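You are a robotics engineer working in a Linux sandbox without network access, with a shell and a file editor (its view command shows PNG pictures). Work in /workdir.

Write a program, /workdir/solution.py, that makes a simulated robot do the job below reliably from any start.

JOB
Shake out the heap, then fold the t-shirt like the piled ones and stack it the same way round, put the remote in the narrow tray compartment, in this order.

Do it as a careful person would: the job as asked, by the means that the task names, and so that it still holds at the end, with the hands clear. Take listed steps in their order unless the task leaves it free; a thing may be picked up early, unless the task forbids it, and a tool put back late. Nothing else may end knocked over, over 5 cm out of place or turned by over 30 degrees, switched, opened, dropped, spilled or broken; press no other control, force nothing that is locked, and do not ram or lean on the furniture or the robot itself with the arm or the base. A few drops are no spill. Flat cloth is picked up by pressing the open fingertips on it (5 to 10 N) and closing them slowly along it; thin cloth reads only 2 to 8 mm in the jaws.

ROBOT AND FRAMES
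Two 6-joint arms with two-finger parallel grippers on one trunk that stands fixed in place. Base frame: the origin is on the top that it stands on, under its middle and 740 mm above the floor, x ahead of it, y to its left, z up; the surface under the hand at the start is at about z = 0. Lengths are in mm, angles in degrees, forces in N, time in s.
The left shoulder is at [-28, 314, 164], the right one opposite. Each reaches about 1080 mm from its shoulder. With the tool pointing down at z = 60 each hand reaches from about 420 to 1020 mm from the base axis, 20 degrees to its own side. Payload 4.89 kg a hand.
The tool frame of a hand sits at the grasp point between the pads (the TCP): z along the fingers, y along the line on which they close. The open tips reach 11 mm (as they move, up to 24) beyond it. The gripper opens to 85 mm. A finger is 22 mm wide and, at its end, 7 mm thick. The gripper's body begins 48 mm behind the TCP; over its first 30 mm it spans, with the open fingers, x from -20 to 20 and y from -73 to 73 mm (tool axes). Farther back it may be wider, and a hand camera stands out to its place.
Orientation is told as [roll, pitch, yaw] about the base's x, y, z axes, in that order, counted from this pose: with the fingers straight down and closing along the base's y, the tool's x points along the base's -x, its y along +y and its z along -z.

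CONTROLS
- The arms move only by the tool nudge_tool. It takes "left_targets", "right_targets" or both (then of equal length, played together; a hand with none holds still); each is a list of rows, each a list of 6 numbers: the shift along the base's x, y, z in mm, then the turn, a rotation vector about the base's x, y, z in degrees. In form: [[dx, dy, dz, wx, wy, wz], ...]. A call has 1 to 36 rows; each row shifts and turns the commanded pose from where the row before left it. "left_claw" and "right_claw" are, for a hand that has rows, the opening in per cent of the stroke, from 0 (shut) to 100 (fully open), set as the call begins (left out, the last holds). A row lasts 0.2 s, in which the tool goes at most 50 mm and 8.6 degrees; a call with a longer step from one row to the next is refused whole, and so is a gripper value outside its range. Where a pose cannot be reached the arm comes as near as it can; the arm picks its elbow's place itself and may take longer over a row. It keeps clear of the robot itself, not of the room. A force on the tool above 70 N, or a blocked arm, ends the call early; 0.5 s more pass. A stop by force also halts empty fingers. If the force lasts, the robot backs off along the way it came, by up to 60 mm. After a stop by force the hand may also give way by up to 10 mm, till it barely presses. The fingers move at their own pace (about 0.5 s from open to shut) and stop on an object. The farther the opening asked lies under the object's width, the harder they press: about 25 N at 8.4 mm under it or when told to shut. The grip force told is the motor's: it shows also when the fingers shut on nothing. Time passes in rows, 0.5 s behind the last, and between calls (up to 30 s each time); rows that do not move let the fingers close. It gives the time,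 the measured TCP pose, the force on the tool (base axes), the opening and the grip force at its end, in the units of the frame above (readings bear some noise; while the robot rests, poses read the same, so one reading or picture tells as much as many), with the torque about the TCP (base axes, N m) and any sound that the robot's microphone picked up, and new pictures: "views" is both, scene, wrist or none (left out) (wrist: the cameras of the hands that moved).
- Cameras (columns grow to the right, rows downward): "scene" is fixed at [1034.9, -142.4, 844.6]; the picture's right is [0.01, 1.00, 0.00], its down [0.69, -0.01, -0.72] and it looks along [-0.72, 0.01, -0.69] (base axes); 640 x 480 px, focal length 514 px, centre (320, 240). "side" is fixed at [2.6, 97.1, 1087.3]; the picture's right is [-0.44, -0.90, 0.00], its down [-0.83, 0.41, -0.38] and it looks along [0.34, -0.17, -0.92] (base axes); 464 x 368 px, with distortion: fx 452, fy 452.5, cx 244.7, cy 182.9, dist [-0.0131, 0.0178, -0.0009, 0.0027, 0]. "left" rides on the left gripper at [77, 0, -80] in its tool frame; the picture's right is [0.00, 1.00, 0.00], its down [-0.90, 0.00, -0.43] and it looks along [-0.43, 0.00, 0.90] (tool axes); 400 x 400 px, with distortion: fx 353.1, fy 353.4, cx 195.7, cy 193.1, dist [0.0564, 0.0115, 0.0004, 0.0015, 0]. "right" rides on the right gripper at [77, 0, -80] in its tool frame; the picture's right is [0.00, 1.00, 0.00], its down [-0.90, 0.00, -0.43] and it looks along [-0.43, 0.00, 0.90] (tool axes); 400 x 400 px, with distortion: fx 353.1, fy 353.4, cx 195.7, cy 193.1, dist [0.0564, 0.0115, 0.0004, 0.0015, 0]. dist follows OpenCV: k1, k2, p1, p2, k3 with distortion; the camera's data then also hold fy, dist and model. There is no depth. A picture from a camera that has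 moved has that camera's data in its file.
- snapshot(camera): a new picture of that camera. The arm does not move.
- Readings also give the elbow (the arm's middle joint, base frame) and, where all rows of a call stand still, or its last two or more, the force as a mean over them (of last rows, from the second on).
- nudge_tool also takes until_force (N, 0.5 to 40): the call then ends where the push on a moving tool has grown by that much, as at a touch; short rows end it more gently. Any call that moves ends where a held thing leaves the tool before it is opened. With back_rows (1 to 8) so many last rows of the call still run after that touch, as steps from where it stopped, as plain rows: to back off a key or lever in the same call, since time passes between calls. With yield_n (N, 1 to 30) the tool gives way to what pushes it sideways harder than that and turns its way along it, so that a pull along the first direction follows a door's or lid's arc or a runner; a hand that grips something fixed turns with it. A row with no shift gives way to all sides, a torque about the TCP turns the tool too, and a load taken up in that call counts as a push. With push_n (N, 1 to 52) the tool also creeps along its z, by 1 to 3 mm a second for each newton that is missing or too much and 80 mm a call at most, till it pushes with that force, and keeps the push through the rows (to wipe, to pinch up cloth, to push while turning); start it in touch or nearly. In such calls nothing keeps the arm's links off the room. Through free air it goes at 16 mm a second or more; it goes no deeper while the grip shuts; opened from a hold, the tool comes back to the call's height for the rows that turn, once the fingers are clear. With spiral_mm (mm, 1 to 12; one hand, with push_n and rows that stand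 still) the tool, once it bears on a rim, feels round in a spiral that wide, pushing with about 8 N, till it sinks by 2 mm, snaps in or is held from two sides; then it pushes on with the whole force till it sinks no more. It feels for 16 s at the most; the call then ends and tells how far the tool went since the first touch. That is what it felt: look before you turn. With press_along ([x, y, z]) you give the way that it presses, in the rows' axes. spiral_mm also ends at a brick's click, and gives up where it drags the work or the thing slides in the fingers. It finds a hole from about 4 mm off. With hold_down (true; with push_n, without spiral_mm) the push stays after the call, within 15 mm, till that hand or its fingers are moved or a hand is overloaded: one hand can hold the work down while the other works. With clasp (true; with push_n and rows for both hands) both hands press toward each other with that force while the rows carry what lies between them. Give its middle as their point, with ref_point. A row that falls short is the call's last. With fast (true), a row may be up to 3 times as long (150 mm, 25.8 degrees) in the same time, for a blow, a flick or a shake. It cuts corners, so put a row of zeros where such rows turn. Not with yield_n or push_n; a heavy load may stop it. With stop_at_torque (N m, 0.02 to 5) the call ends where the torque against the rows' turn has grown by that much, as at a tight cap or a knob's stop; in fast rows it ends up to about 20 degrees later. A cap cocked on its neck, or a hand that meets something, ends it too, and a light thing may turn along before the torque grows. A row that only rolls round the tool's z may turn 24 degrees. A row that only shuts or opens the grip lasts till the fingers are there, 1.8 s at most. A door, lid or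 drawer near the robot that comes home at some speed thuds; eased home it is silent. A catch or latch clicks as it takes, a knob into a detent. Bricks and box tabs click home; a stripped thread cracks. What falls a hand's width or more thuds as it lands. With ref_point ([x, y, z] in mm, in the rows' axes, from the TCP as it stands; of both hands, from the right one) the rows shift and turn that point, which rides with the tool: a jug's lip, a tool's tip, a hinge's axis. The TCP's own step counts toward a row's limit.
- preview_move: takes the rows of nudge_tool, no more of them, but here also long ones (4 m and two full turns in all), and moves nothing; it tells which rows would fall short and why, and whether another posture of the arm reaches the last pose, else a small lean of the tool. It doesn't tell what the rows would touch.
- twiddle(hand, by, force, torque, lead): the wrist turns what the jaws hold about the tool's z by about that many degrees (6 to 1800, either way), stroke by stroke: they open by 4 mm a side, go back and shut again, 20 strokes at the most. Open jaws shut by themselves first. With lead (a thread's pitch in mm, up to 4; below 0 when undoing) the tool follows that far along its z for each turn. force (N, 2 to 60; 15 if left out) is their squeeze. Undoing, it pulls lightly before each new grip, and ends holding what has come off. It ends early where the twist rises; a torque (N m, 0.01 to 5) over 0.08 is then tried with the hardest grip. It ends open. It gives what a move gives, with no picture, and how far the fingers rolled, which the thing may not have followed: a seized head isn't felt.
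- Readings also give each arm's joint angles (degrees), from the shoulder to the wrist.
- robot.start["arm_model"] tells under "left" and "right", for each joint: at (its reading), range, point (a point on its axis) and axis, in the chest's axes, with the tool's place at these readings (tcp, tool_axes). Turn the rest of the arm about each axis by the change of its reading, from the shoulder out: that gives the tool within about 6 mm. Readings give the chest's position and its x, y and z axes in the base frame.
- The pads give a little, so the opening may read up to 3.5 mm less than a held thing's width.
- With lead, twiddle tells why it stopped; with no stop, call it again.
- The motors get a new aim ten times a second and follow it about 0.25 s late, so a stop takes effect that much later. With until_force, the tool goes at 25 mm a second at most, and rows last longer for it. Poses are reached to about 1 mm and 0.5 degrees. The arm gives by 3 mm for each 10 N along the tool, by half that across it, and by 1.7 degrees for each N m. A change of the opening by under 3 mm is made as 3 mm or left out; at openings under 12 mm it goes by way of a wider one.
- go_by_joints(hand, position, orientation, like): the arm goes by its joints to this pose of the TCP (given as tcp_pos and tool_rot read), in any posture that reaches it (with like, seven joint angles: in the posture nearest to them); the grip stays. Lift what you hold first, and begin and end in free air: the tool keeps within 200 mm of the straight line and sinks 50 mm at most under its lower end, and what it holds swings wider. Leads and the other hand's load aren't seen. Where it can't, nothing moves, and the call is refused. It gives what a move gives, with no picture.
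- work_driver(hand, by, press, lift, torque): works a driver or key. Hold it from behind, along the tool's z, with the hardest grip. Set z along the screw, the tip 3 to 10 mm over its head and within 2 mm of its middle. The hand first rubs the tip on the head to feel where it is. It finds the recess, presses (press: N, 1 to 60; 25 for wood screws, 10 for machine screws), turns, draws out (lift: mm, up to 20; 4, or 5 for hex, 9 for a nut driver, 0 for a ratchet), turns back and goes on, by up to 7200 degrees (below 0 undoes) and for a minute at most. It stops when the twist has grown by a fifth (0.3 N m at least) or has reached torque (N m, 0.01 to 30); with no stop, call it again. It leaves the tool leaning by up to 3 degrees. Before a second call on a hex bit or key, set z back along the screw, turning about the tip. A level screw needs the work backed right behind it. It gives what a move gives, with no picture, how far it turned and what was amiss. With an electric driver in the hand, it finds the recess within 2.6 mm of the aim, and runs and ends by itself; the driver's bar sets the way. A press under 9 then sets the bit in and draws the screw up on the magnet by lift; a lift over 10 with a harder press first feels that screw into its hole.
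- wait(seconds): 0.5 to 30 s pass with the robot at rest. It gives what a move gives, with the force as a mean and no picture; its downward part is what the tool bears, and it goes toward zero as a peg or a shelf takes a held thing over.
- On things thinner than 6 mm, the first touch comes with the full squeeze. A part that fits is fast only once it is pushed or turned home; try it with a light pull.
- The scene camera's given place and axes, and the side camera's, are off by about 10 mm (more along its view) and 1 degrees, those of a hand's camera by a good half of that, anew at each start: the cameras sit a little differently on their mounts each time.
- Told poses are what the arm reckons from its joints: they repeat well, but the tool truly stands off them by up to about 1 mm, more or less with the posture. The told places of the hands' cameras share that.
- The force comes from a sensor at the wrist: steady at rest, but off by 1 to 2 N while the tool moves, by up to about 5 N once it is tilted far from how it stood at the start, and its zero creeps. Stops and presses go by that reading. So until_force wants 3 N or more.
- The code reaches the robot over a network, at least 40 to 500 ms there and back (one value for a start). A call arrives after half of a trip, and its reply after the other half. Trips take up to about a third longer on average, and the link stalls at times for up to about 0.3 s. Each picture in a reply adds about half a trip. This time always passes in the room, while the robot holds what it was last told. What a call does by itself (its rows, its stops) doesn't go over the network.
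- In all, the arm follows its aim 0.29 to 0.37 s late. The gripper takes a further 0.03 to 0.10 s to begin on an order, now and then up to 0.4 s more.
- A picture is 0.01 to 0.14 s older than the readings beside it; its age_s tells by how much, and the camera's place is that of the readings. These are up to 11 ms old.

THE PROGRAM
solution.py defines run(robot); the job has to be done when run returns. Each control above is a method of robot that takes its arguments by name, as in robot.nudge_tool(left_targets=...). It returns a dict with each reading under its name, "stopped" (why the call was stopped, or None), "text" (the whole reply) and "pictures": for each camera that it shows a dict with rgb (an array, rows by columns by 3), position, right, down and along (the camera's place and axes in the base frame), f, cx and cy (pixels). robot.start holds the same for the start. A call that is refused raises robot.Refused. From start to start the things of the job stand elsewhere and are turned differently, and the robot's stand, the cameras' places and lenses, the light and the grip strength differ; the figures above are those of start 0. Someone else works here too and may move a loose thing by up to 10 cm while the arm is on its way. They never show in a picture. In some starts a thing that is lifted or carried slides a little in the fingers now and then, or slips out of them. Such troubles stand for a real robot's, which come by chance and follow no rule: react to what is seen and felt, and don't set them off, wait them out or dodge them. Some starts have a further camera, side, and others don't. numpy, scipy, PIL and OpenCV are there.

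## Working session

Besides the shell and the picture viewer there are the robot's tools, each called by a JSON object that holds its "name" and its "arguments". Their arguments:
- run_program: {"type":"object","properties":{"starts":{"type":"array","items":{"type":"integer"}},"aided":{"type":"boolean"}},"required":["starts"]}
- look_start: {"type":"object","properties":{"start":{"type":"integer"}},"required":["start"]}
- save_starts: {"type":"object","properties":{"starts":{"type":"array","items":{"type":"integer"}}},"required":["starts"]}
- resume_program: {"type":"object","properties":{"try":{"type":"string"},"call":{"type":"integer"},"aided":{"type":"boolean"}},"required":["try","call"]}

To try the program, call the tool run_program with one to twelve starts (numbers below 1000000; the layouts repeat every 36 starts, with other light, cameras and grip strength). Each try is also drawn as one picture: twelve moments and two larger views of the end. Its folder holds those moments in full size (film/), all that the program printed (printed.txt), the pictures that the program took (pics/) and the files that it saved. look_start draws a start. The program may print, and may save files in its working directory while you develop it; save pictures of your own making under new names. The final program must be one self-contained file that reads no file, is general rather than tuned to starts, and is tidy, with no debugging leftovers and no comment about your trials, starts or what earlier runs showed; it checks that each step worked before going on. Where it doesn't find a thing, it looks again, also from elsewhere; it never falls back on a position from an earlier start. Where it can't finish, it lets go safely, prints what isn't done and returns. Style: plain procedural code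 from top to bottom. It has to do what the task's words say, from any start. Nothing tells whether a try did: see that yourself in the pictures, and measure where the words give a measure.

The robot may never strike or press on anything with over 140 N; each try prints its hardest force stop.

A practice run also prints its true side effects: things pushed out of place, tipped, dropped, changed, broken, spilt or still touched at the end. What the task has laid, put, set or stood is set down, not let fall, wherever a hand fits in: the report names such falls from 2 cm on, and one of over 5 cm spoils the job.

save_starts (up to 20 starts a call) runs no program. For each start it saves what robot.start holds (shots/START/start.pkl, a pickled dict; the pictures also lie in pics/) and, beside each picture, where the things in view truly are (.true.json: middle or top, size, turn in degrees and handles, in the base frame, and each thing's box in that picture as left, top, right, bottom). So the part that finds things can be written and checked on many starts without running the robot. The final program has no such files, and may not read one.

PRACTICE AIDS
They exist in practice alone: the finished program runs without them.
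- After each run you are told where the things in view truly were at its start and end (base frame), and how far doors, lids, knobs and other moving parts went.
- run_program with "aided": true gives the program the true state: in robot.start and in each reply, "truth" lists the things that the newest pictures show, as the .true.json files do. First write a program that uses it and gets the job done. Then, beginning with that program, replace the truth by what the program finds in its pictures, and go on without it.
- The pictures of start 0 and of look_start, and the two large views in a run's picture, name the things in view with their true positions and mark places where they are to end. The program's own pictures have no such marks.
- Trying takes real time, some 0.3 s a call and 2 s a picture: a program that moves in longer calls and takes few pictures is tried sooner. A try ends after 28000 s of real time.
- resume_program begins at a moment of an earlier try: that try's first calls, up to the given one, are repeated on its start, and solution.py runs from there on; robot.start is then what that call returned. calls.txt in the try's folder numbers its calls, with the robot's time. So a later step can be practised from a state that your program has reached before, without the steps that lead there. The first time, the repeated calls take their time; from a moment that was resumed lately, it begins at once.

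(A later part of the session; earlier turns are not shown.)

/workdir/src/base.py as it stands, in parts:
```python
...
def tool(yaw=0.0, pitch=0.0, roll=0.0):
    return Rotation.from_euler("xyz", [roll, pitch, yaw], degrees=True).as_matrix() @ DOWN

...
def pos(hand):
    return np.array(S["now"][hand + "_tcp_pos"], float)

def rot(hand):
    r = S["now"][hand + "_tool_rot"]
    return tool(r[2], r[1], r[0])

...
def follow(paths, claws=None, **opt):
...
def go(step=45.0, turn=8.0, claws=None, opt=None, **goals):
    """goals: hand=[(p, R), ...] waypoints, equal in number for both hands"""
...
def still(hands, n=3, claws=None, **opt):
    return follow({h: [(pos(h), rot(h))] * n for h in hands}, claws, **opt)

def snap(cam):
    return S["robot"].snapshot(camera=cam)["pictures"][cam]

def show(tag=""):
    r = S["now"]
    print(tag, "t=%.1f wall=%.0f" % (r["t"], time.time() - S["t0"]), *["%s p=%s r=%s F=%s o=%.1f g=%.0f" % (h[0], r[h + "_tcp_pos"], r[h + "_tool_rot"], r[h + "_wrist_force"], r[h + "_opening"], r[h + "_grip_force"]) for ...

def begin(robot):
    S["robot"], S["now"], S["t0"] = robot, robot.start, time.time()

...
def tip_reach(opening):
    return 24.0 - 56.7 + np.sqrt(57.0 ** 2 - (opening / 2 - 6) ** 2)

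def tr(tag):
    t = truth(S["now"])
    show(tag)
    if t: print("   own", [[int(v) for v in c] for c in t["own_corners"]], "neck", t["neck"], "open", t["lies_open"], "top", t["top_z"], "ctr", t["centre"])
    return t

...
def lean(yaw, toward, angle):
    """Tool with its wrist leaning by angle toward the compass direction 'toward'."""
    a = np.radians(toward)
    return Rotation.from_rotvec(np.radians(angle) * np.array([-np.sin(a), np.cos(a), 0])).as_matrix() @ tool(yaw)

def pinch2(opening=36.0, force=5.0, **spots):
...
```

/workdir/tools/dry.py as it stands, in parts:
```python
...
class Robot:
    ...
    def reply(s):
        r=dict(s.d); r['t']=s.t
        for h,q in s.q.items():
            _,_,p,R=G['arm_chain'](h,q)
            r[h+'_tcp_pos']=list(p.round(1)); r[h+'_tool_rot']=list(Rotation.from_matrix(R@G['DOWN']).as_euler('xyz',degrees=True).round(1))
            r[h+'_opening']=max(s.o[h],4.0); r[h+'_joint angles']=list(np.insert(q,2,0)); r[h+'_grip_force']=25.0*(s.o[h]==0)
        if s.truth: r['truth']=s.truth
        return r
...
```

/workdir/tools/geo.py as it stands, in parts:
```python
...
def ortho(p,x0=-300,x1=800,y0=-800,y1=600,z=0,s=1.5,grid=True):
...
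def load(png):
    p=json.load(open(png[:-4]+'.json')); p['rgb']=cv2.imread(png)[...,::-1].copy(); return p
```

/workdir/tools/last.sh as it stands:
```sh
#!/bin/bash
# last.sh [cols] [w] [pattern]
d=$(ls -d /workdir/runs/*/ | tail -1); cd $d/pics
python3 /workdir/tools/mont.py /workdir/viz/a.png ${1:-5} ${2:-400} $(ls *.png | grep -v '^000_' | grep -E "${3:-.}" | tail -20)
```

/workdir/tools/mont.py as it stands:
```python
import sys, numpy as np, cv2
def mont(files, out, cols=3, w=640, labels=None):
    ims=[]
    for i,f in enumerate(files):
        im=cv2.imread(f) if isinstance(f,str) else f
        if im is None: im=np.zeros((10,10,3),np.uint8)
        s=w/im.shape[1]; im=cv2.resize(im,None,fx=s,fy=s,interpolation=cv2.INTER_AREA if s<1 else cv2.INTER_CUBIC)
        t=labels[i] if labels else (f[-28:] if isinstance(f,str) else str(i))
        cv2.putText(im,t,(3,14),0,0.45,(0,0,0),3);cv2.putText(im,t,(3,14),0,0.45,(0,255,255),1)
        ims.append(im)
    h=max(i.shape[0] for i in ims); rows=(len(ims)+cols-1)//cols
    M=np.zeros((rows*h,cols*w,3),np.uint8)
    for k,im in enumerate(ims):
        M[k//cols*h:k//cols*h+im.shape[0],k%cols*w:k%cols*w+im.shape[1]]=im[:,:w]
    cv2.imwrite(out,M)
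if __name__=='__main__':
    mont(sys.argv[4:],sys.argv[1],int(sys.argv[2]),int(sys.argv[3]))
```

```bash
cd /workdir && ls runs/007_start0 runs/007_start0/pics && tail -30 runs/007_start0/printed.txt && cat runs/007_start0/calls.txt | tail -30 && cat shots/0/pics/*scene*.true.json | head -150
```

```text
runs/007_start0:
calls.txt
film
film.png
pics
printed.txt
solution.py

runs/007_start0/pics:
043_right.json
043_right.png
043_scene.json
043_scene.png
045_left.json
045_left.png
047_right.json
047_right.png
048_left.json
048_left.png
048_right.json
048_right.png
050_scene.json
050_scene.png
051_scene.json
051_scene.png
056_right.json
056_right.png
056_scene.json
056_scene.png
058_left.json
058_left.png
059_right.json
059_right.png
061_left.json
061_left.png
061_right.json
061_right.png
062_scene.json
062_scene.png
063_scene.json
063_scene.png
067_right.json
067_right.png
067_scene.json
067_scene.png
shut | t=116.5 wall=201 | l p=[261.0, 11.9, 26.7] r=[-0.1, -0.1, -84.4] F=[0.4, 0.3, 2.4] o=2.5 g=25 | r p=[293.3, -329.2, 28.0] r=[0.7, 25.1, 95.6] F=[-0.4, 0.7, 5.2] o=3.2 g=5
t: 116.5
left_tcp_pos: [261.0, 11.9, 26.7]
left_tool_rot: [-0.1, -0.1, -84.4]
left_wrist_force: [0.4, 0.3, 2.4]
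left_mean force: [0.35, 0.37, 2.31]
left_torque: [-0.03, 0.05, 0.01]
left_opening: 2.5
left_grip_force: 24.9
left_joint angles: [46.6, 12.8, 0.0, 129.4, 142.3, 89.9, -37.8]
left_elbow: [120.1, 347.0, 578.1]
right_tcp_pos: [293.3, -329.2, 28.0]
right_tool_rot: [0.7, 25.1, 95.6]
right_wrist_force: [-0.4, 0.7, 5.2]
right_mean force: [-0.02, 0.93, 5.06]
right_torque: [0.0, 0.0, -0.02]
right_opening: 3.2
right_grip_force: 5.1
right_joint angles: [13.8, -5.8, 0.0, 153.6, 143.2, 114.7, -80.7]
right_elbow: [17.1, -423.1, 587.0]
left joints allow a turn about the tool's z of: [130.0, -210.0]
right joints allow a turn about the tool's z of: [250.0, -90.0]
chest position: [-0.0, 0.2, 164.1]
chest axes: [[1.0, 0.0, 0.0001], [0.0, 1.0, 0.0], [-0.0001, 0.0, 1.0]]
lifted | t=118.7 wall=217 | l p=[380.2, 24.0, 174.0] r=[-0.1, -0.1, -84.4] F=[-0.6, 0.0, -0.9] o=2.5 g=25 | r p=[412.6, -319.1, 173.6] r=[0.1, 25.1, 95.5] F=[0.1, 0.8, 1.2] o=3.2 g=5
   own [[459, 8, 27], [364, 56, 93], [367, -272, 29], [383, -269, 1]] neck [420.0, -347.0, 53.0] open 0.3 top 163.0 ctr [402.0, -161.0, 50.0]
laid | t=121.1 wall=235 | l p=[256.3, 12.3, 29.8] r=[0.2, 0.0, -84.4] F=[0.3, 0.4, -0.1] o=2.5 g=25 | r p=[289.0, -329.9, 30.0] r=[0.0, 25.1, 95.4] F=[1.1, 0.6, 1.8] o=3.2 g=4
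   own [[463, 9, 28], [301, 45, 12], [365, -273, 11], [384, -269, 1]] neck [381.0, -350.0, 2.0] open 0.53 top 32.0 ctr [367.0, -165.0, 10.0]
side | t=128.1 wall=253 | l p=[450.2, 229.4, 330.1] r=[-0.1, 0.2, -90.2] F=[0.3, -0.2, -0.5] o=20.3 g=0 | r p=[391.0, -160.1, 429.3] r=[0.1, 25.1, 0.3] F=[-0.7, -0.7, -1.6] o=85.1 g=0
   own [[463, 9, 28], [302, 47, 11], [366, -272, 11], [384, -269, 1]] neck [381.0, -349.0, 2.0] open 0.53 top 33.0 ctr [368.0, -165.0, 10.0]
19 54.3 s nudge_tool
20 55.7 s nudge_tool
21 61.5 s nudge_tool
22 64.3 s nudge_tool
23 66.1 s nudge_tool
24 69.5 s nudge_tool
25 72.9 s nudge_tool
26 74.0 s nudge_tool
27 77.6 s nudge_tool
28 78.9 s nudge_tool
29 82.7 s nudge_tool
30 84.0 s nudge_tool
31 85.5 s nudge_tool
32 91.2 s nudge_tool
33 93.6 s nudge_tool
34 95.9 s nudge_tool
35 98.4 s nudge_tool
36 99.3 s nudge_tool
37 103.1 s nudge_tool
38 104.4 s nudge_tool
39 108.0 s nudge_tool
40 109.4 s nudge_tool
41 110.8 s nudge_tool
42 116.5 s nudge_tool
43 118.7 s nudge_tool
44 121.1 s nudge_tool
45 122.2 s nudge_tool
46 123.2 s nudge_tool
47 126.8 s nudge_tool
48 128.1 s nudge_tool
{"time_s": 0.0, "things": [{"name": "teal t-shirt", "centre": [351.0, -204.0, 32.0], "corners": [[455.0, -206.0, 11.0], [301.0, -90.0, 12.0], [242.0, -184.0, 5.0], [424.0, -301.0, 4.0]], "top_z": 108.0, "own_corners": [[436.0, -189.0, 2.0], [359.0, -208.0, 1.0], [303.0, -106.0, 1.0], [408.0, -278.0, 1.0]], "lies_open": 0.2, "neck": [261.0, -177.0, 2.0], "box": [246, 249, 351, 340]}, {"name": "remote", "centre": [447.0, -530.0, 13.0], "size": [110.0, 40.0, 25.0], "yaw": 69.0, "tilt": 0, "foot_top_z": [0.0, 25.0], "box": [96, 320, 156, 355]}, {"name": "narrow tray compartment", "top": [474.0, 258.0, 4.0], "size": [220.0, 70.0], "yaw": 87.0}, {"name": "folded t-shirt", "centre": [305.0,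 270.0, 35.0], "size": [189.0, 229.0, 21.0], "yaw": 88.0, "tilt": 0, "foot_top_z": [25.0, 46.0], "box": [473, 232, 581, 312]}, {"name": "show tray", "centre": [339.0, 265.0, 12.0], "size": [235.0, 350.0, 24.0], "yaw": 87.0, "tilt": 0, "foot_top_z": [0.0, 24.0], "box": [454, 225, 612, 365]}, {"name": "folded t-shirt", "centre": [298.0, 271.0, 14.0], "size": [189.0, 229.0, 21.0], "yaw": 86.0, "tilt": 0, "foot_top_z": [2.0, 26.0], "box": [470, 241, 573, 317]}]}
```

View /workdir/runs/007_start0/film.png

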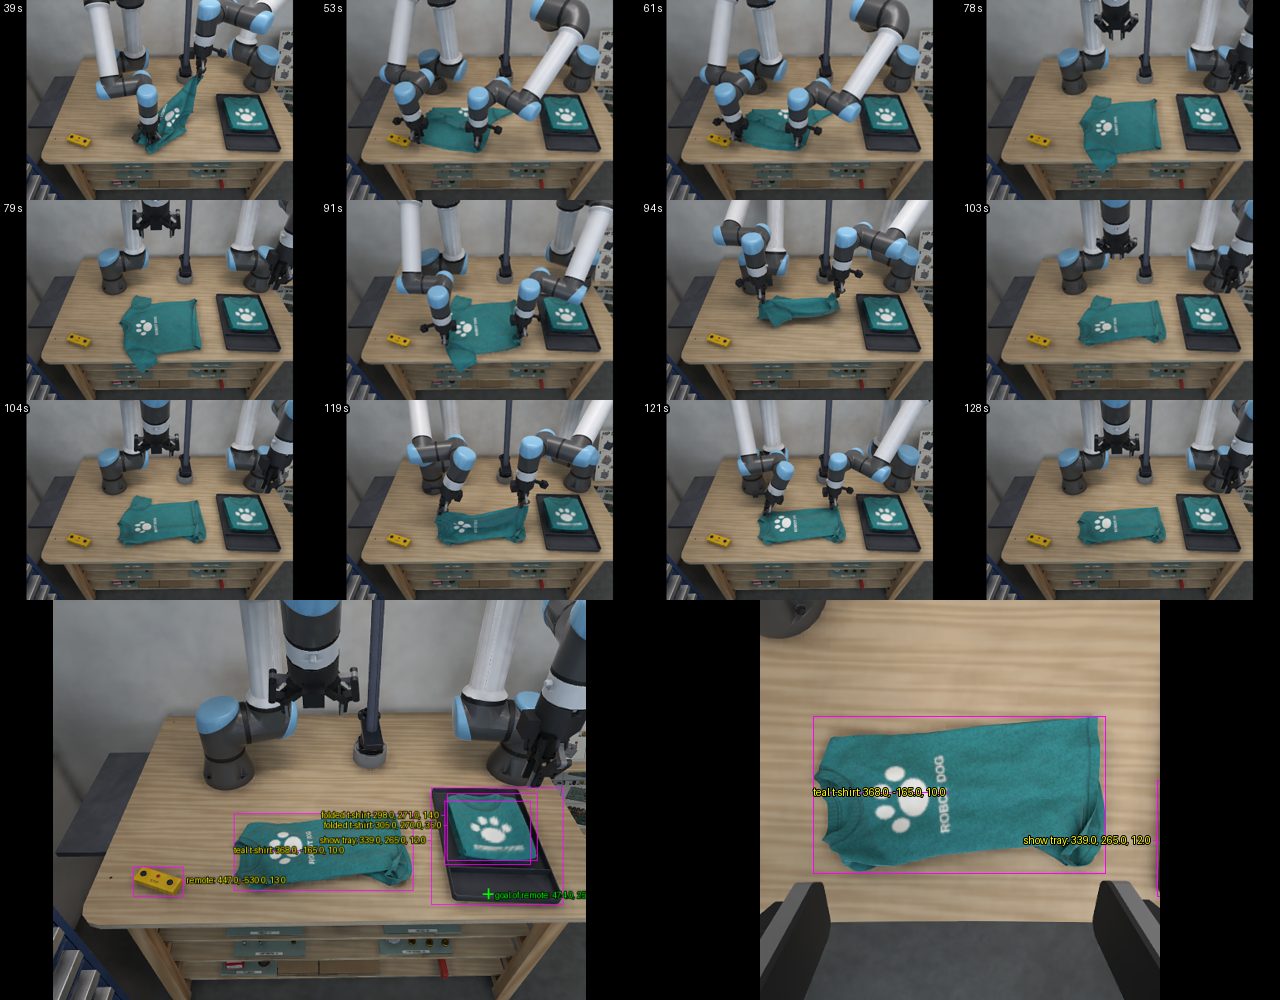

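View /workdir/start0/pics/000_scene.png

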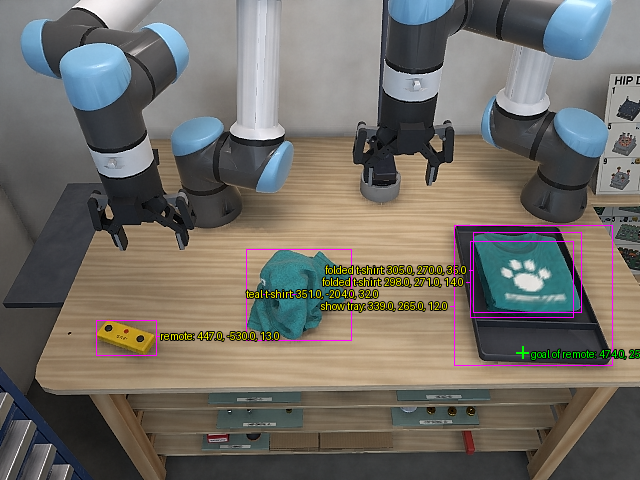

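```bash
cd /workdir && cat > src/e6.py <<'E'

def run(robot):
    begin(robot)
    t = tr("begin")
    u = np.array([-0.09, 0.996, 0]); v = np.array([0.996, 0.09, 0]); Z = np.array([0, 0, 1.0])
    A = np.array([264.0, -151, 0]) + 13 * v; B = np.array([446.0, -135, 0]) - 13 * v
    RL = lean(5, 185, 10); RR = lean(185, 5, 10)
    go(claws={"right": 36, "left": 36}, right=[([480, -250, 330], tool(90, 0)), (B + [30, 0, 200], RR)], left=[([400, 150, 330], tool(-40)), (A + [0, 60, 200], RL)])
    pinch2(opening=36, left=(A, RL), right=(B, RR))
    d = np.linalg.norm(pos("left") - pos("right")) + 2
    def at(c, ang, z, tilt):
        e = np.array([np.cos(np.radians(ang)), np.sin(np.radians(ang)), 0])
        T = Rotation.from_rotvec(np.radians(tilt) * -e).as_matrix() @ Rotation.from_euler("z", ang - 5, degrees=True).as_matrix()
        c = np.array([c[0], c[1], z])
        return (c - e * d / 2, T @ RL), (c + e * d / 2, T @ RR)
    def both(W, **k):
        return go(left=[w[0] for w in W], right=[w[1] for w in W], **k)
    c = (A + B) / 2
    both([at(c, 5, 150, 0), at(c + [20, 0, 0], 5, 300, 0)], step=35, opt=dict(views="scene")); tr("lifted")
    both([at([380, 50], -60, 310, 10), at([300, 230], -92, 310, 35), at([195, 274], -92, 295, 50)], step=35, turn=6, opt=dict(views="scene")); tr("over")
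    snap("side")
    both([at([215, 273], -92, 255, 50), at([300, 270], -92, 170, 50)], step=25, opt=dict(views="scene")); tr("half")
    both([at([385, 267], -92, 90, 50), at([410, 266], -92, 72, 50)], step=20, opt=dict(views="both")); tr("down")
    still(["left", "right"], 1, claws={"left": 18, "right": 18})
    go(left=(pos("left") + [35, 10, 25], None), right=(pos("right") + [35, -10, 25], None))
    go(left=[(pos("left") + [0, 0, 120], None), ([380, 260, 330], tool(0, 25))], right=[(pos("right") + [0, -50, 120], None), ([450, -150, 330], tool(60))])
    still(["left"], 1, claws={"left": 85}, views="both"); tr("end")
    snap("side")
E
cat src/base.py src/e6.py > solution.py
cat > /tmp/d.py <<'E'
import sys; sys.path.insert(0,'/workdir/tools')
import dry, numpy as np
G=dry.G
M={}; exec(open('/workdir/solution.py').read(),M)
r=dry.Robot(0,{'left':([450,230,330],G['tool'](-90)),'right':([390,-160,430],G['tool'](0,25))},truth=[],lim=25)
M['run'](r)
print(r.q)
E
python3 /tmp/d.py
```

```text
begin | t=0.0 wall=0 | l p=[np.float64(450.0), np.float64(230.0), np.float64(330.0)] r=[np.float64(0.0), np.float64(-0.0), np.float64(-90.0)] F=[0.0, 0.0, 0.0] o=85.0 g=0 | r p=[np.float64(390.0), np.float64(-160.0), np.float64(430.0)] r=[np.float64(-0.0), np.float64(25.0), np.float64(0.0)] F=[0.0, 0.0, 0.0] o=85.0 g=0
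stopped: the force on the tool changed by as much as was asked
stopped: the force on the tool changed by as much as was asked
touch | t=10.6 wall=0 | l p=[np.float64(277.0), np.float64(-149.8), np.float64(24.0)] r=[np.float64(0.0), np.float64(-10.0), np.float64(5.0)] F=[0.0, 0.0, 0.0] o=36.0 g=0 | r p=[np.float64(433.0), np.float64(-136.1), np.float64(24.0)] r=[np.float64(-0.0), np.float64(-10.0), np.float64(-175.0)] F=[0.0, 0.0, 0.0] o=36.0 g=0
shut | t=11.6 wall=0 | l p=[np.float64(277.0), np.float64(-149.8), np.float64(24.0)] r=[np.float64(0.0), np.float64(-10.0), np.float64(5.0)] F=[0.0, 0.0, 0.0] o=4.0 g=25 | r p=[np.float64(433.0), np.float64(-136.1), np.float64(24.0)] r=[np.float64(-0.0), np.float64(-10.0), np.float64(-175.0)] F=[0.0, 0.0, 0.0] o=4.0 g=25
lifted | t=14.2 wall=0 | l p=[np.float64(296.0), np.float64(-150.0), np.float64(300.0)] r=[np.float64(-0.0), np.float64(-10.0), np.float64(5.0)] F=[0.0, 0.0, 0.0] o=4.0 g=25 | r p=[np.float64(454.0), np.float64(-136.1), np.float64(300.0)] r=[np.float64(-0.0), np.float64(-10.0), np.float64(-175.0)] F=[0.0, 0.0, 0.0] o=4.0 g=25
over | t=19.4 wall=0 | l p=[np.float64(197.8), np.float64(353.3), np.float64(295.0)] r=[np.float64(-50.4), np.float64(-6.4), np.float64(-84.3)] F=[0.0, 0.0, 0.0] o=4.0 g=25 | r p=[np.float64(192.3), np.float64(194.7), np.float64(295.0)] r=[np.float64(50.4), np.float64(-6.4), np.float64(80.3)] F=[0.0, 0.0, 0.0] o=4.0 g=25
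half | t=21.6 wall=0 | l p=[np.float64(302.7), np.float64(349.2), np.float64(170.0)] r=[np.float64(-50.5), np.float64(-6.4), np.float64(-84.3)] F=[0.0, 0.0, 0.0] o=4.0 g=25 | r p=[np.float64(297.1), np.float64(190.4), np.float64(169.9)] r=[np.float64(50.4), np.float64(-6.4), np.float64(80.3)] F=[0.0, 0.0, 0.0] o=4.0 g=25
down | t=24.0 wall=0 | l p=[np.float64(412.7), np.float64(345.2), np.float64(71.7)] r=[np.float64(-50.4), np.float64(-6.4), np.float64(-84.3)] F=[0.0, 0.0, 0.0] o=4.0 g=25 | r p=[np.float64(407.1), np.float64(186.6), np.float64(71.8)] r=[np.float64(50.5), np.float64(-6.5), np.float64(80.3)] F=[0.0, 0.0, 0.0] o=4.0 g=25
end | t=30.8 wall=0 | l p=[np.float64(380.0), np.float64(260.0), np.float64(330.0)] r=[np.float64(-0.0), np.float64(25.0), np.float64(-0.0)] F=[0.0, 0.0, 0.0] o=85.0 g=0 | r p=[np.float64(450.0), np.float64(-150.0), np.float64(330.0)] r=[np.float64(-0.0), np.float64(0.0), np.float64(60.0)] F=[0.0, 0.0, 0.0] o=18.0 g=0
{'left': array([ 3.51167888, -6.93158036, 96.12873399, 64.23676725, 88.51976539,
        3.1521051 ]), 'right': array([ 18.29744273,  -4.95075486,  97.20959818,  92.25347842,
        90.03520953, -41.67159015])}
```

{"name": "resume_program", "arguments": {"try": "007_start0", "call": 48, "aided": true}}

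```text
start 0: the program ran to its end; ended at 164 s after 15 calls; force stops 0; side effects: none; picture: runs/008_start0/film.png
truly, at the start (base frame, mm): teal t-shirt middle [351.0, -204.0, 32.0], its own corners (two of the hem, then the upper outer ends) [[436.0, -189.0, 2.0], [359.0, -208.0, 1.0], [303.0, -106.0, 1.0], [408.0, -278.0, 1.0]], the middle of its top edge [261.0, -177.0, 2.0], 20% lying open; remote middle [447.0, -530.0, 13.0], turned 69.0 degrees; narrow tray compartment top [474.0, 258.0, 4.0], turned 87.0 degrees; folded t-shirt middle [305.0, 270.0, 35.0], turned 88.0 degrees; show tray middle [339.0, 265.0, 12.0], turned 87.0 degrees; folded t-shirt middle [298.0, 271.0, 14.0], turned 86.0 degrees
truly, at the end (base frame, mm): teal t-shirt middle [293.0, 260.0, 65.0], its own corners (two of the hem, then the upper outer ends) [[207.0, 175.0, 50.0], [223.0, 350.0, 52.0], [239.0, 306.0, 61.0], [257.0, 226.0, 71.0]], the middle of its top edge [202.0, 256.0, 47.0], 30% lying open; remote middle [447.0, -530.0, 13.0], turned 69.0 degrees; narrow tray compartment top [474.0, 258.0, 4.0], turned 87.0 degrees; folded t-shirt middle [305.0, 270.0, 35.0], turned 88.0 degrees; folded t-shirt middle [298.0, 271.0, 14.0], turned 86.0 degrees; show tray middle [339.0, 265.0, 12.0], turned 87.0 degrees
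5.1 g=0
   own [[463, 9, 28], [302, 47, 11], [366, -272, 11], [384, -269, 1]] neck [381.0, -349.0, 2.0] open 0.53 top 33.0 ctr [368.0, -165.0, 10.0]
stopped: stopped in row 4 (left hand): the force on the tool changed by as much as was asked; the commanded pose now lies on the row's line, as far along as the tool got
stopped: stopped in row 4 (right hand): the force on the tool changed by as much as was asked; the commanded pose now lies on the row's line, as far along as the tool got
touch | t=138.2 wall=31 | l p=[276.5, -150.6, 26.5] r=[0.0, -10.0, 5.0] F=[0.0, 0.5, 0.9] o=36.5 g=0 | r p=[433.9, -135.8, 27.6] r=[0.0, -9.8, -175.0] F=[-0.6, 0.0, 2.7] o=36.5 g=0
shut | t=144.0 wall=89 | l p=[276.8, -150.6, 27.9] r=[0.0, -10.1, 5.0] F=[0.0, 0.4, 2.9] o=4.8 g=5 | r p=[433.8, -135.6, 28.9] r=[0.0, -9.6, -175.0] F=[-1.3, -0.1, 5.3] o=6.5 g=19
lifted | t=146.6 wall=134 | l p=[295.4, -149.9, 298.6] r=[0.0, -10.0, 5.0] F=[0.2, 0.1, -0.7] o=4.4 g=4 | r p=[453.6, -136.5, 298.0] r=[-0.1, -10.0, -175.0] F=[-0.3, -0.3, -1.5] o=5.5 g=17
   own [[486, -124, 102], [298, -126, 75], [359, -146, 117], [398, -124, 118]] neck [392.0, -164.0, 73.0] open 0.14 top 291.0 ctr [382.0, -142.0, 177.0]
over | t=151.8 wall=183 | l p=[199.1, 353.9, 294.5] r=[-50.3, -6.7, -84.1] F=[0.7, -1.2, -2.4] o=4.0 g=4 | r p=[192.5, 194.6, 294.7] r=[50.7, -6.5, 80.3] F=[-1.0, -1.8, -3.5] o=4.8 g=16
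   own [[162, 165, 94], [208, 369, 79], [211, 305, 113], [198, 228, 122]] neck [170.0, 242.0, 78.0] open 0.13 top 291.0 ctr [184.0, 262.0, 179.0]
half | t=154.0 wall=205 | l p=[302.8, 349.8, 169.3] r=[-50.7, -6.1, -84.6] F=[0.2, -1.5, -1.6] o=4.0 g=3 | r p=[297.6, 190.0, 170.4] r=[50.2, -6.5, 80.4] F=[-1.2, -1.9, -3.2] o=4.8 g=15
   own [[192, 167, 19], [211, 350, 45], [206, 312, 58], [215, 233, 63]] neck [165.0, 249.0, 28.0] open 0.21 top 165.0 ctr [234.0, 261.0, 82.0]
down | t=156.3 wall=236 | l p=[412.6, 346.2, 72.4] r=[-50.2, -6.1, -84.2] F=[-0.2, -0.7, -1.6] o=4.0 g=4 | r p=[407.2, 185.9, 72.2] r=[50.4, -6.5, 80.0] F=[-2.5, -1.5, -2.1] o=4.8 g=16
   own [[209, 175, 52], [224, 350, 53], [241, 306, 61], [259, 226, 71]] neck [203.0, 256.0, 49.0] open 0.3 top 95.0 ctr [295.0, 260.0, 65.0]
end | t=163.5 wall=261 | l p=[380.3, 260.2, 330.1] r=[0.1, 25.0, 0.1] F=[0.5, -0.8, -1.4] o=85.1 g=0 | r p=[450.6, -149.5, 329.9] r=[0.2, 0.3, 59.7] F=[0.1, 0.4, -0.4] o=18.1 g=0
   own [[207, 175, 50], [223, 350, 52], [239, 306, 61], [257, 226, 71]] neck [202.0, 256.0, 47.0] open 0.3 top 93.0 ctr [293.0, 260.0, 65.0]
```

```bash
cd /workdir && tools/last.sh 4 480 && ls runs/008_start0/pics
```

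```text
072_right.json
072_right.png
072_scene.json
072_scene.png
076_left.json
076_left.png
077_right.json
077_right.png
078_left.json
078_left.png
078_right.json
078_right.png
080_scene.json
080_scene.png
081_scene.json
081_scene.png
082_side.json
082_side.png
083_scene.json
083_scene.png
084_left.json
084_left.png
084_right.json
084_right.png
084_scene.json
084_scene.png
088_left.json
088_left.png
088_scene.json
088_scene.png
089_side.json
089_side.png
```

View /workdir/viz/a.png

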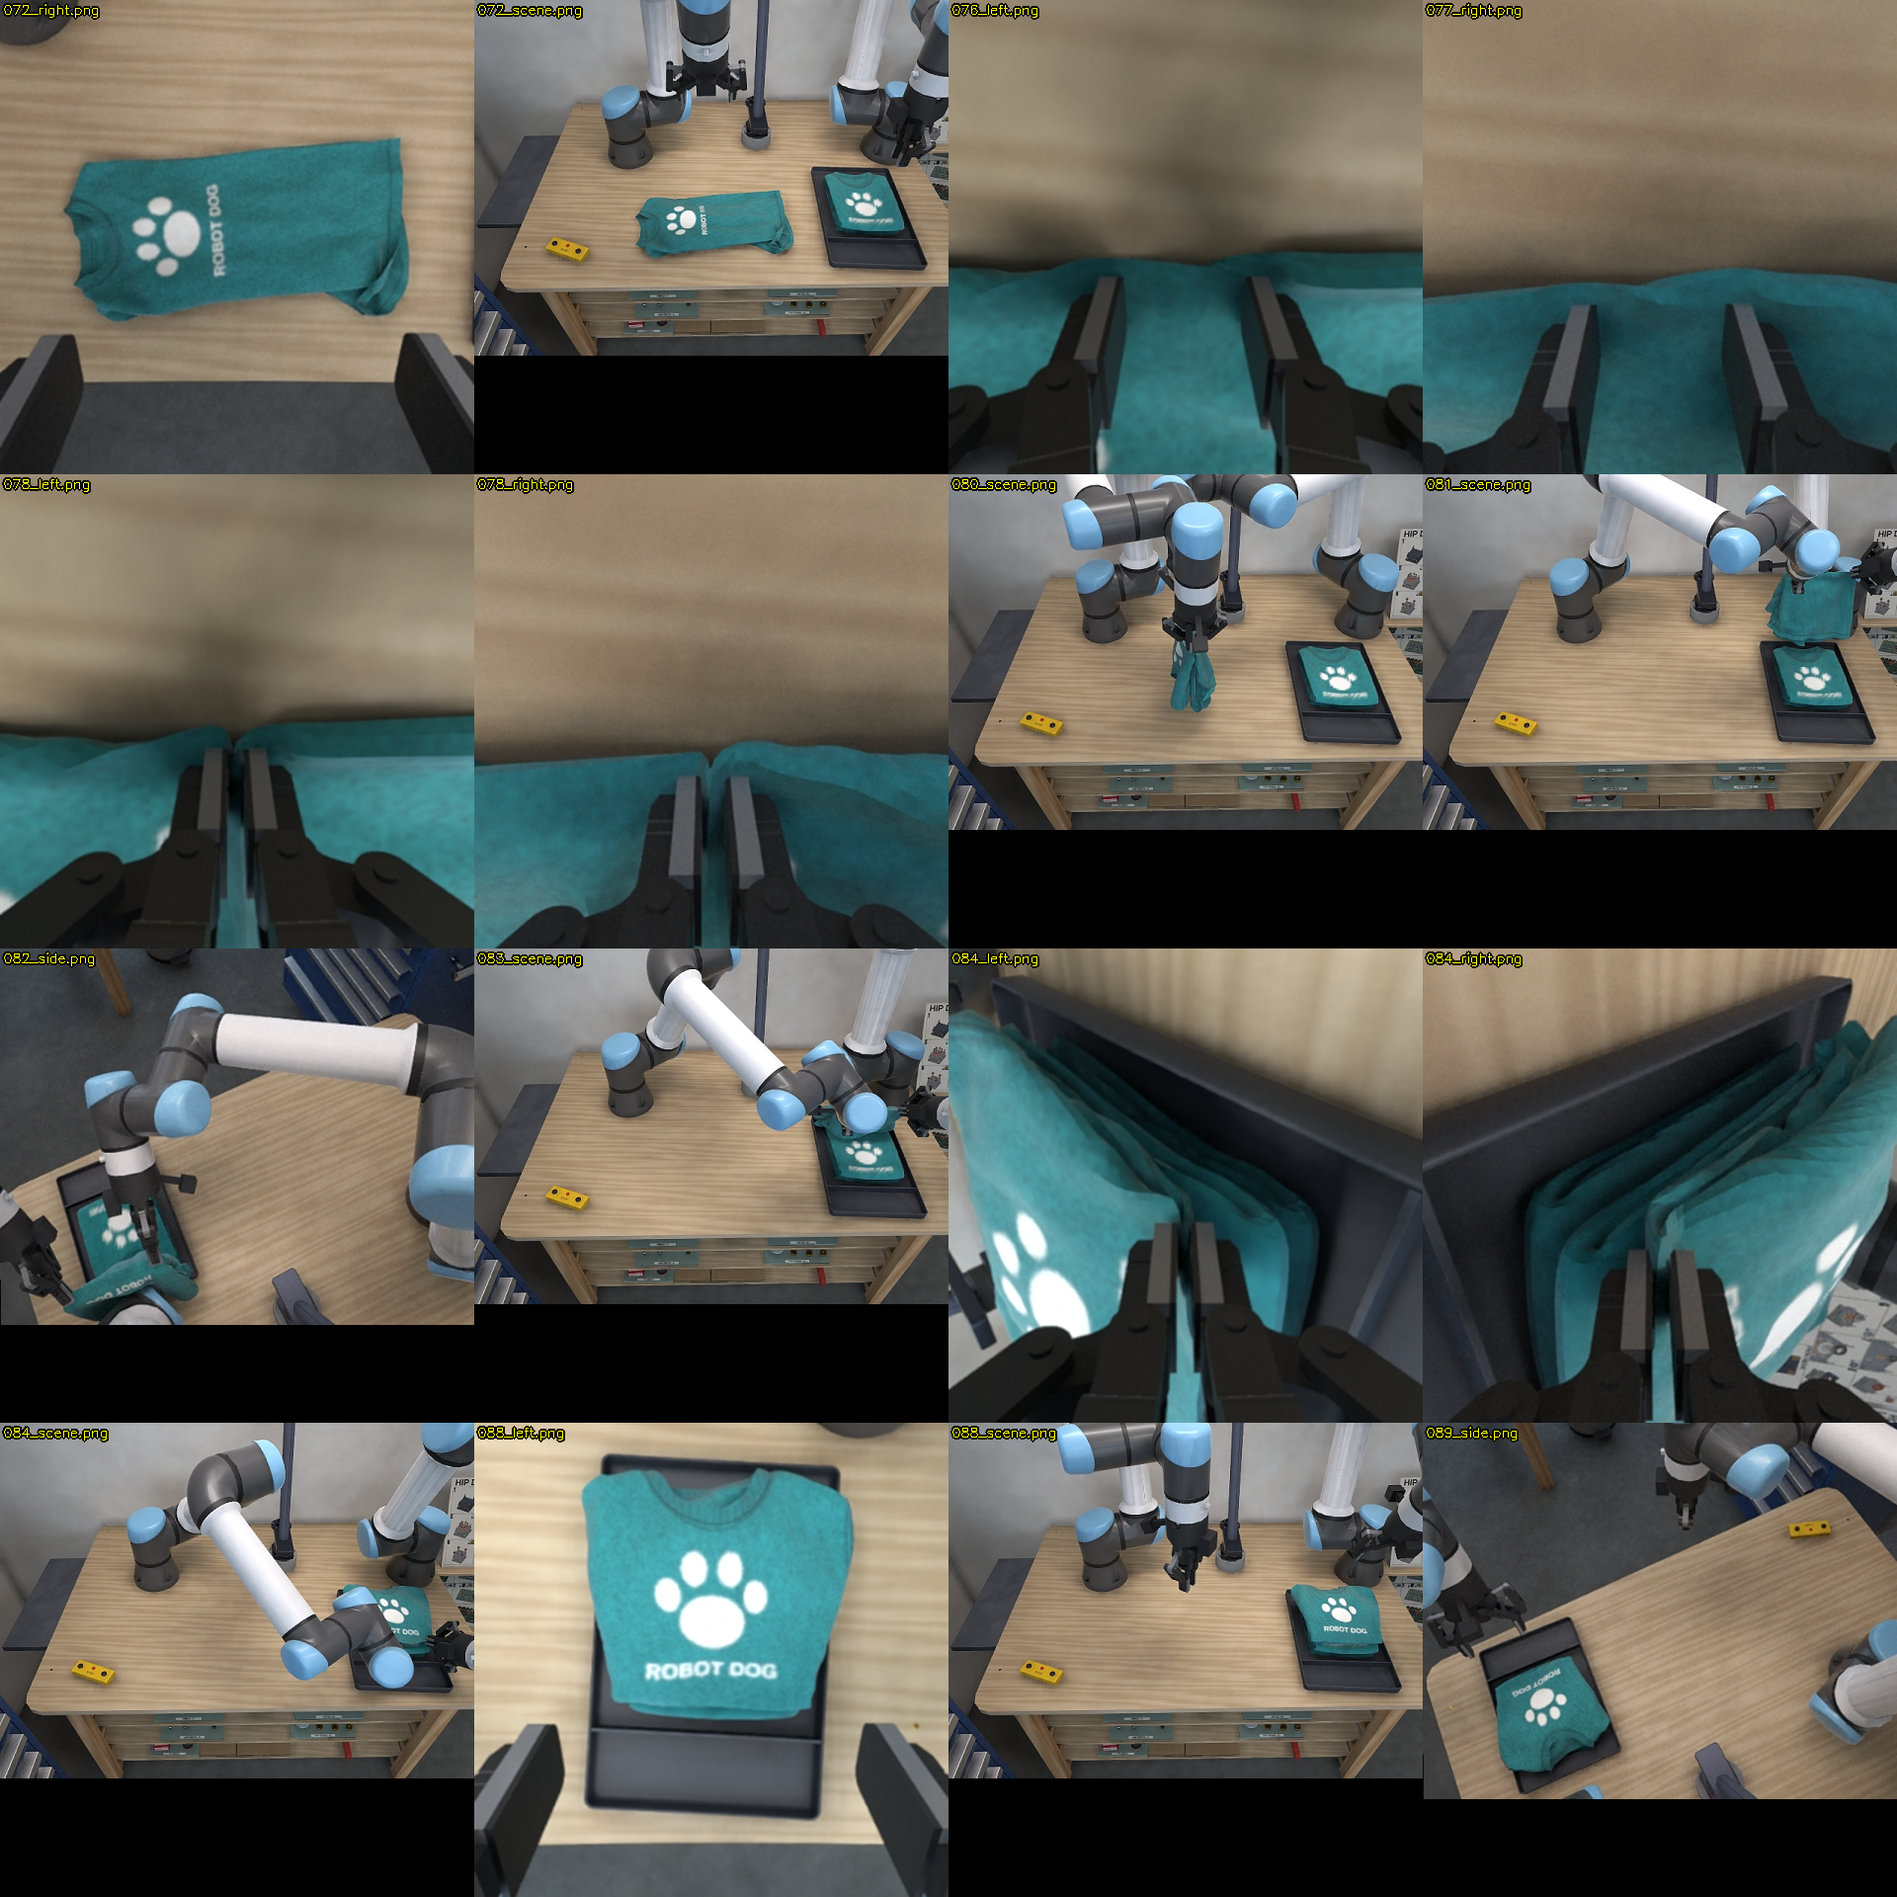

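```bash
cd /workdir && python3 - <<'E'
import sys; sys.path.insert(0,'tools')
from geo import *; from mont import mont
p=load('runs/008_start0/pics/088_left.png')
a=ortho(p,150,500,100,450,z=72,s=0.5)
p=load('runs/008_start0/pics/072_right.png')
b=ortho(p,150,600,-400,100,z=10,s=0.7)
im=cv2.imread('runs/008_start0/pics/088_scene.png')[190:380,450:640]
im2=cv2.imread('runs/008_start0/pics/089_side.png')[180:368,30:220]
mont([a,b,im,im2],'viz/a.png',2,700)
E
ls runs/008_start0/film
```

```text
00_78s.png
01_83s.png
02_98s.png
03_104s.png
04_119s.png
05_127s.png
06_135s.png
07_144s.png
08_152s.png
09_154s.png
10_164s.png
11_164s.png
```

View /workdir/viz/a.png

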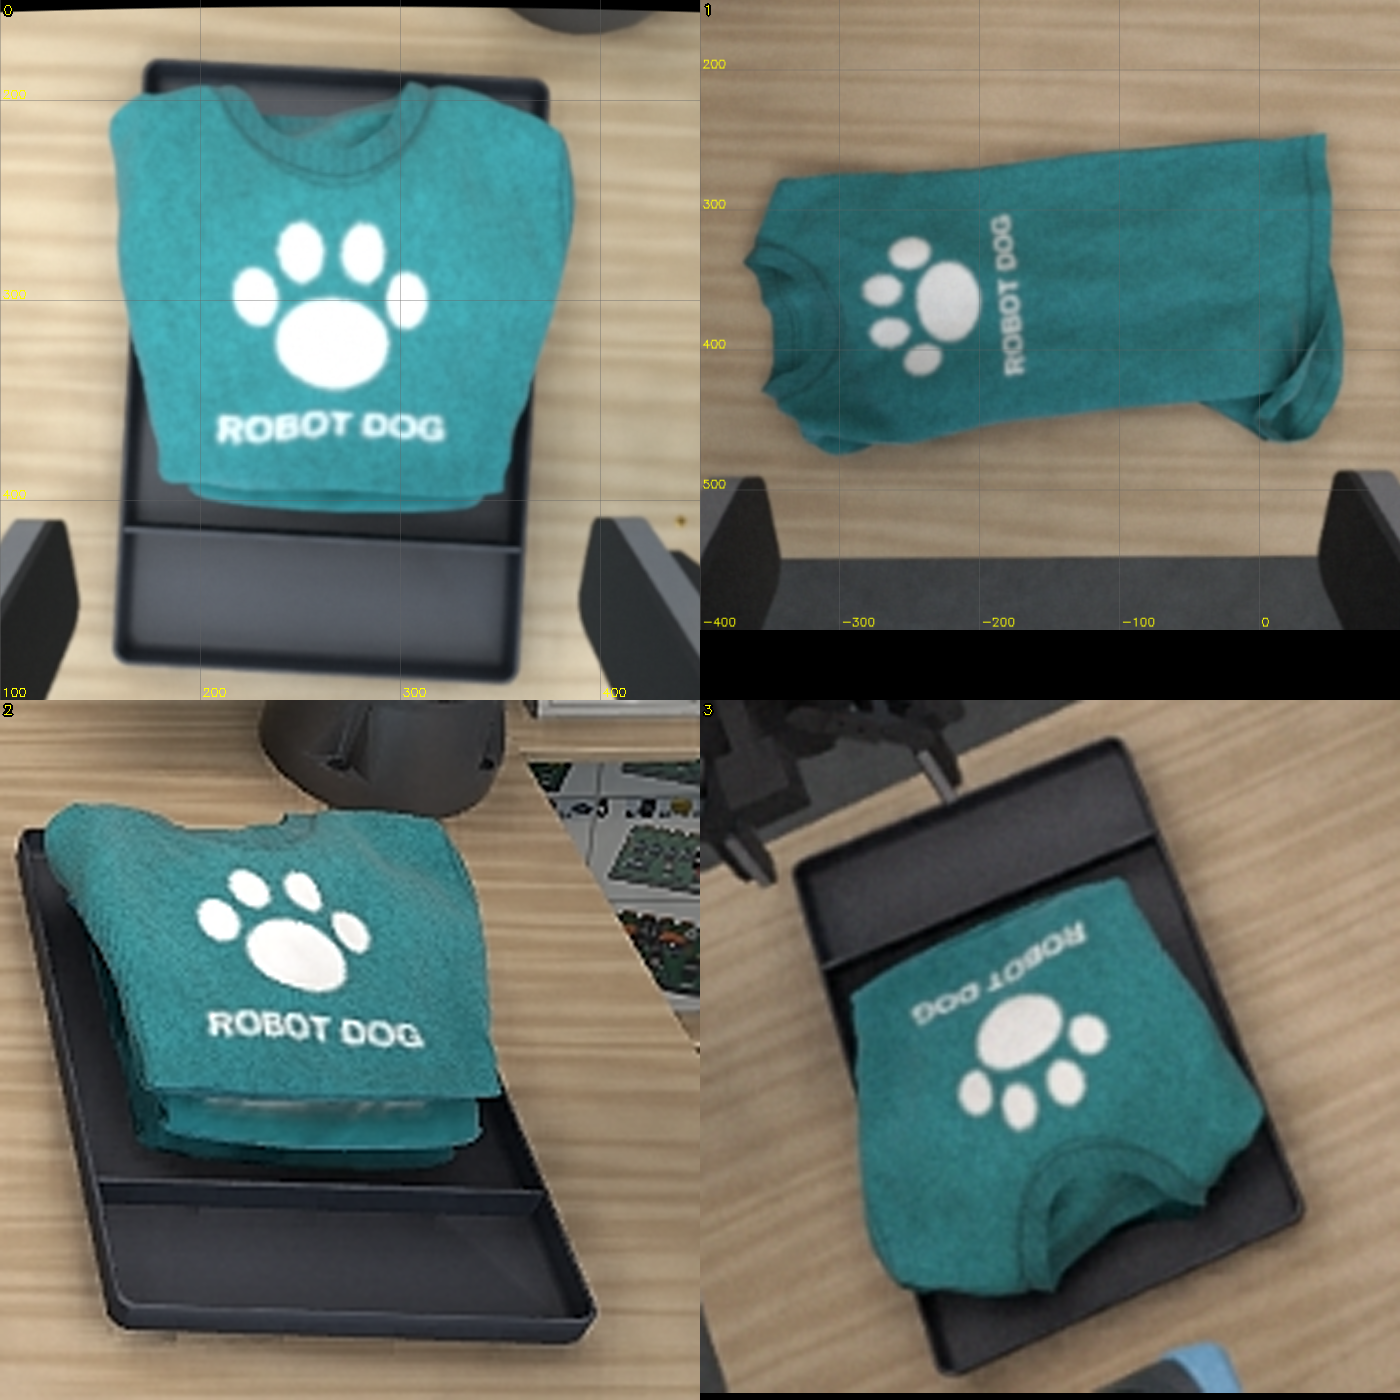

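```bash
cd /workdir && cat > src/e7.py <<'E'

def run(robot):
    begin(robot)
    t = tr("begin")
    u = np.array([-0.09, 0.996, 0]); v = np.array([0.996, 0.09, 0]); Z = np.array([0, 0, 1.0])
    A = np.array([264.0, -151, 0]); B = np.array([446.0, -135, 0])
    T, O = 55, 46
    RL = lean(95, 185, T); RR = lean(95, 5, T)
    s, c = np.sin(np.radians(T)), np.cos(np.radians(T))
    h = tip_reach(O) * c + (O / 2 + 7) * s
    ahead = tip_reach(O) * s - O / 2 * c
    a0, b0 = A - (ahead + 12) * v + h * Z, B + (ahead + 12) * v + h * Z
    go(claws={"right": O, "left": O}, right=[([480, -250, 330], tool(60, 0)), (b0 + 130 * Z, RR), (b0 + 8 * Z, RR)], left=[([400, 150, 330], tool(0)), (a0 + [30, 30, 130], lean(95, 150, 45)), (a0 + 8 * Z, RL)])
    for hand in ("left", "right"):
        follow({hand: [(pos(hand) - [0, 0, 3 * i], rot(hand)) for i in range(1, 6)]}, until_force=3, views="wrist"); show("touch")
    print("h", h)
    zl, zr = pos("left")[2], pos("right")[2]
    go(step=8, left=(pos("left") + 20 * v, RL), right=(pos("right") - 20 * v, RR), opt=dict(views="wrist")); show("in1")
    go(step=8, left=(pos("left") + 22 * v, RL), right=(pos("right") - 22 * v, RR), opt=dict(views="both")); show("in2")
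    still(["left", "right"], 1, claws={"left": 0, "right": 0}, views="wrist"); show("shut")
    d = np.linalg.norm(pos("left") - pos("right")) + 6
    def at(c, ang, z, tilt):
        e = np.array([np.cos(np.radians(ang)), np.sin(np.radians(ang)), 0])
        T = Rotation.from_rotvec(np.radians(tilt) * -e).as_matrix() @ Rotation.from_euler("z", ang - 5, degrees=True).as_matrix()
        c = np.array([c[0], c[1], z])
        return (c - e * d / 2, T @ RL), (c + e * d / 2, T @ RR)
    def both(W, **k):
        return go(left=[w[0] for w in W], right=[w[1] for w in W], **k)
    c = (A + B) / 2
    both([at(c, 5, 80, 0)], step=35, opt=dict(views="both")); tr("up")
    both([at([390, -110], -30, 290, 0)], step=35, opt=dict(views="scene")); tr("lifted")
    both([at([400, 50], -70, 300, 10), at([300, 230], -92, 300, 35), at([200, 274], -92, 290, 50)], step=40, turn=7, opt=dict(views="scene")); tr("over")
    both([at([215, 273], -92, 255, 45), at([300, 270], -92, 170, 30), at([385, 267], -92, 90, 15), at([412, 266], -92, 75, 10)], step=25, opt=dict(views="both")); tr("down")
    still(["left", "right"], 1, claws={"left": 18, "right": 18})
    go(step=20, left=(pos("left") - 60 * rot("left")[:, 2], None), right=(pos("right") - 60 * rot("right")[:, 2], None))
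    go(left=[(pos("left") + [0, 0, 120], None), ([380, 260, 330], tool(0, 25))], right=[(pos("right") + [0, -50, 120], None), ([450, -150, 330], tool(0))])
    still(["left"], 1, claws={"left": 85}, views="both"); tr("end")
    snap("side")
E
cat src/base.py src/e7.py > solution.py; sed -i "s/r\[h+'_tcp_pos'\]=list(p.round(1))/r[h+'_tcp_pos']=p.round(1).tolist()/; s/=list(Rotation.from_matrix(R@G\['DOWN'\]).as_euler('xyz',degrees=True).round(1))/=Rotation.from_matrix(R@G['DOWN']).as_euler('xyz',degrees=True).round(1).tolist()/" tools/dry.py; python3 /tmp/d.py
```

```text
begin | t=0.0 wall=0 | l p=[450.0, 230.0, 330.0] r=[0.0, -0.0, -90.0] F=[0.0, 0.0, 0.0] o=85.0 g=0 | r p=[390.0, -160.0, 430.0] r=[-0.0, 25.0, 0.0] F=[0.0, 0.0, 0.0] o=85.0 g=0
  !! call 1 {'left pole': (2, array([ 255., -145.,   76.])), 'arms': (-2, array([ 247., -152.,   45.]))}
  !! call 2 {'left pole': (8, array([ 247., -152.,   39.])), 'arms': (-3, array([ 247., -152.,   39.]))}
stopped: the force on the tool changed by as much as was asked
touch | t=8.4 wall=0 | l p=[247.5, -152.4, 39.1] r=[-55.0, -0.0, 95.0] F=[0.0, 0.0, 0.0] o=46.0 g=0 | r p=[462.5, -133.5, 45.0] r=[55.0, -0.0, 95.0] F=[0.0, 0.0, 0.0] o=46.0 g=0
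  !! call 3 {'arms': (-3, array([ 463., -134.,   42.]))}
stopped: the force on the tool changed by as much as was asked
touch | t=10.2 wall=0 | l p=[247.5, -152.4, 39.1] r=[-55.0, -0.0, 95.0] F=[0.0, 0.0, 0.0] o=46.0 g=0 | r p=[462.5, -133.5, 39.0] r=[55.0, -0.0, 95.0] F=[0.0, 0.0, 0.0] o=46.0 g=0
h 37.02454379412785
  !! call 4 {'left pole': (11, array([ 254., -152.,   39.])), 'arms': (-1, array([ 254., -152.,   39.]))}
in1 | t=11.6 wall=0 | l p=[267.4, -150.6, 39.1] r=[-55.0, -0.0, 95.0] F=[0.0, 0.0, 0.0] o=46.0 g=0 | r p=[442.6, -135.3, 39.0] r=[55.0, -0.0, 95.0] F=[0.0, 0.0, 0.0] o=46.0 g=0
  !! call 5 {'left pole': (12, array([ 275., -150.,   39.])), 'arms': (9, array([ 275., -150.,   39.]))}
in2 | t=13.0 wall=0 | l p=[289.3, -148.5, 39.1] r=[-55.0, -0.0, 95.0] F=[0.0, 0.0, 0.0] o=46.0 g=0 | r p=[420.6, -137.3, 39.0] r=[55.0, -0.0, 95.0] F=[0.0, 0.0, 0.0] o=46.0 g=0
  !! call 6 {'left pole': (14, array([ 289., -149.,   39.])), 'arms': (17, array([ 289., -149.,   39.]))}
shut | t=14.0 wall=0 | l p=[289.3, -148.5, 39.1] r=[-55.0, -0.0, 95.0] F=[0.0, 0.0, 0.0] o=4.0 g=25 | r p=[420.6, -137.3, 39.0] r=[55.0, -0.0, 95.0] F=[0.0, 0.0, 0.0] o=4.0 g=25
  !! call 7 {'arms': (14, array([ 286., -149.,   80.]))}
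up | t=15.2 wall=0 | l p=[286.2, -148.6, 80.0] r=[-55.0, -0.0, 95.0] F=[0.0, 0.0, 0.0] o=4.0 g=25 | r p=[423.3, -137.1, 80.1] r=[55.0, -0.0, 95.0] F=[0.0, 0.0, 0.0] o=4.0 g=25
  !! call 8 {'left pole': (24, array([ 293., -138.,  110.]))}
lifted | t=17.4 wall=0 | l p=[330.4, -75.5, 290.0] r=[-55.0, 0.0, 60.0] F=[0.0, 0.0, 0.0] o=4.0 g=25 | r p=[449.6, -144.5, 290.0] r=[55.0, -0.0, 60.0] F=[0.0, 0.0, 0.0] o=4.0 g=25
  !! call 9 {'left wall': (1, array([364., 145., 300.])), 'left self': (18, array([202., 343., 290.]))}
over | t=21.2 wall=0 | l p=[202.4, 342.8, 290.0] r=[-55.0, 50.0, -2.0] F=[0.0, 0.0, 0.0] o=4.0 g=25 | r p=[197.6, 205.2, 290.0] r=[55.0, 50.0, -2.0] F=[0.0, 0.0, 0.0] o=4.0 g=25
  !! call 10 {'left self': (18, array([217., 342., 255.]))}
down | t=24.8 wall=0 | l p=[414.3, 334.7, 75.1] r=[-55.0, 10.0, -2.0] F=[0.0, 0.0, 0.0] o=4.0 g=25 | r p=[409.6, 197.0, 75.0] r=[55.0, 10.0, -2.0] F=[0.0, 0.0, 0.0] o=4.0 g=25
end | t=31.4 wall=0 | l p=[380.0, 260.0, 330.0] r=[-0.0, 25.0, -0.0] F=[0.0, 0.0, 0.0] o=85.0 g=0 | r p=[450.0, -150.0, 330.0] r=[-0.0, -0.0, -0.0] F=[0.0, 0.0, 0.0] o=18.0 g=0
{'left': array([ 3.48690479, -6.93243808, 96.13827697, 64.24032408, 88.49050676,
        3.1469305 ]), 'right': array([18.25962898, -4.97025337, 97.23322226, 92.26473831, 90.00313694,
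       18.26111137])}
```

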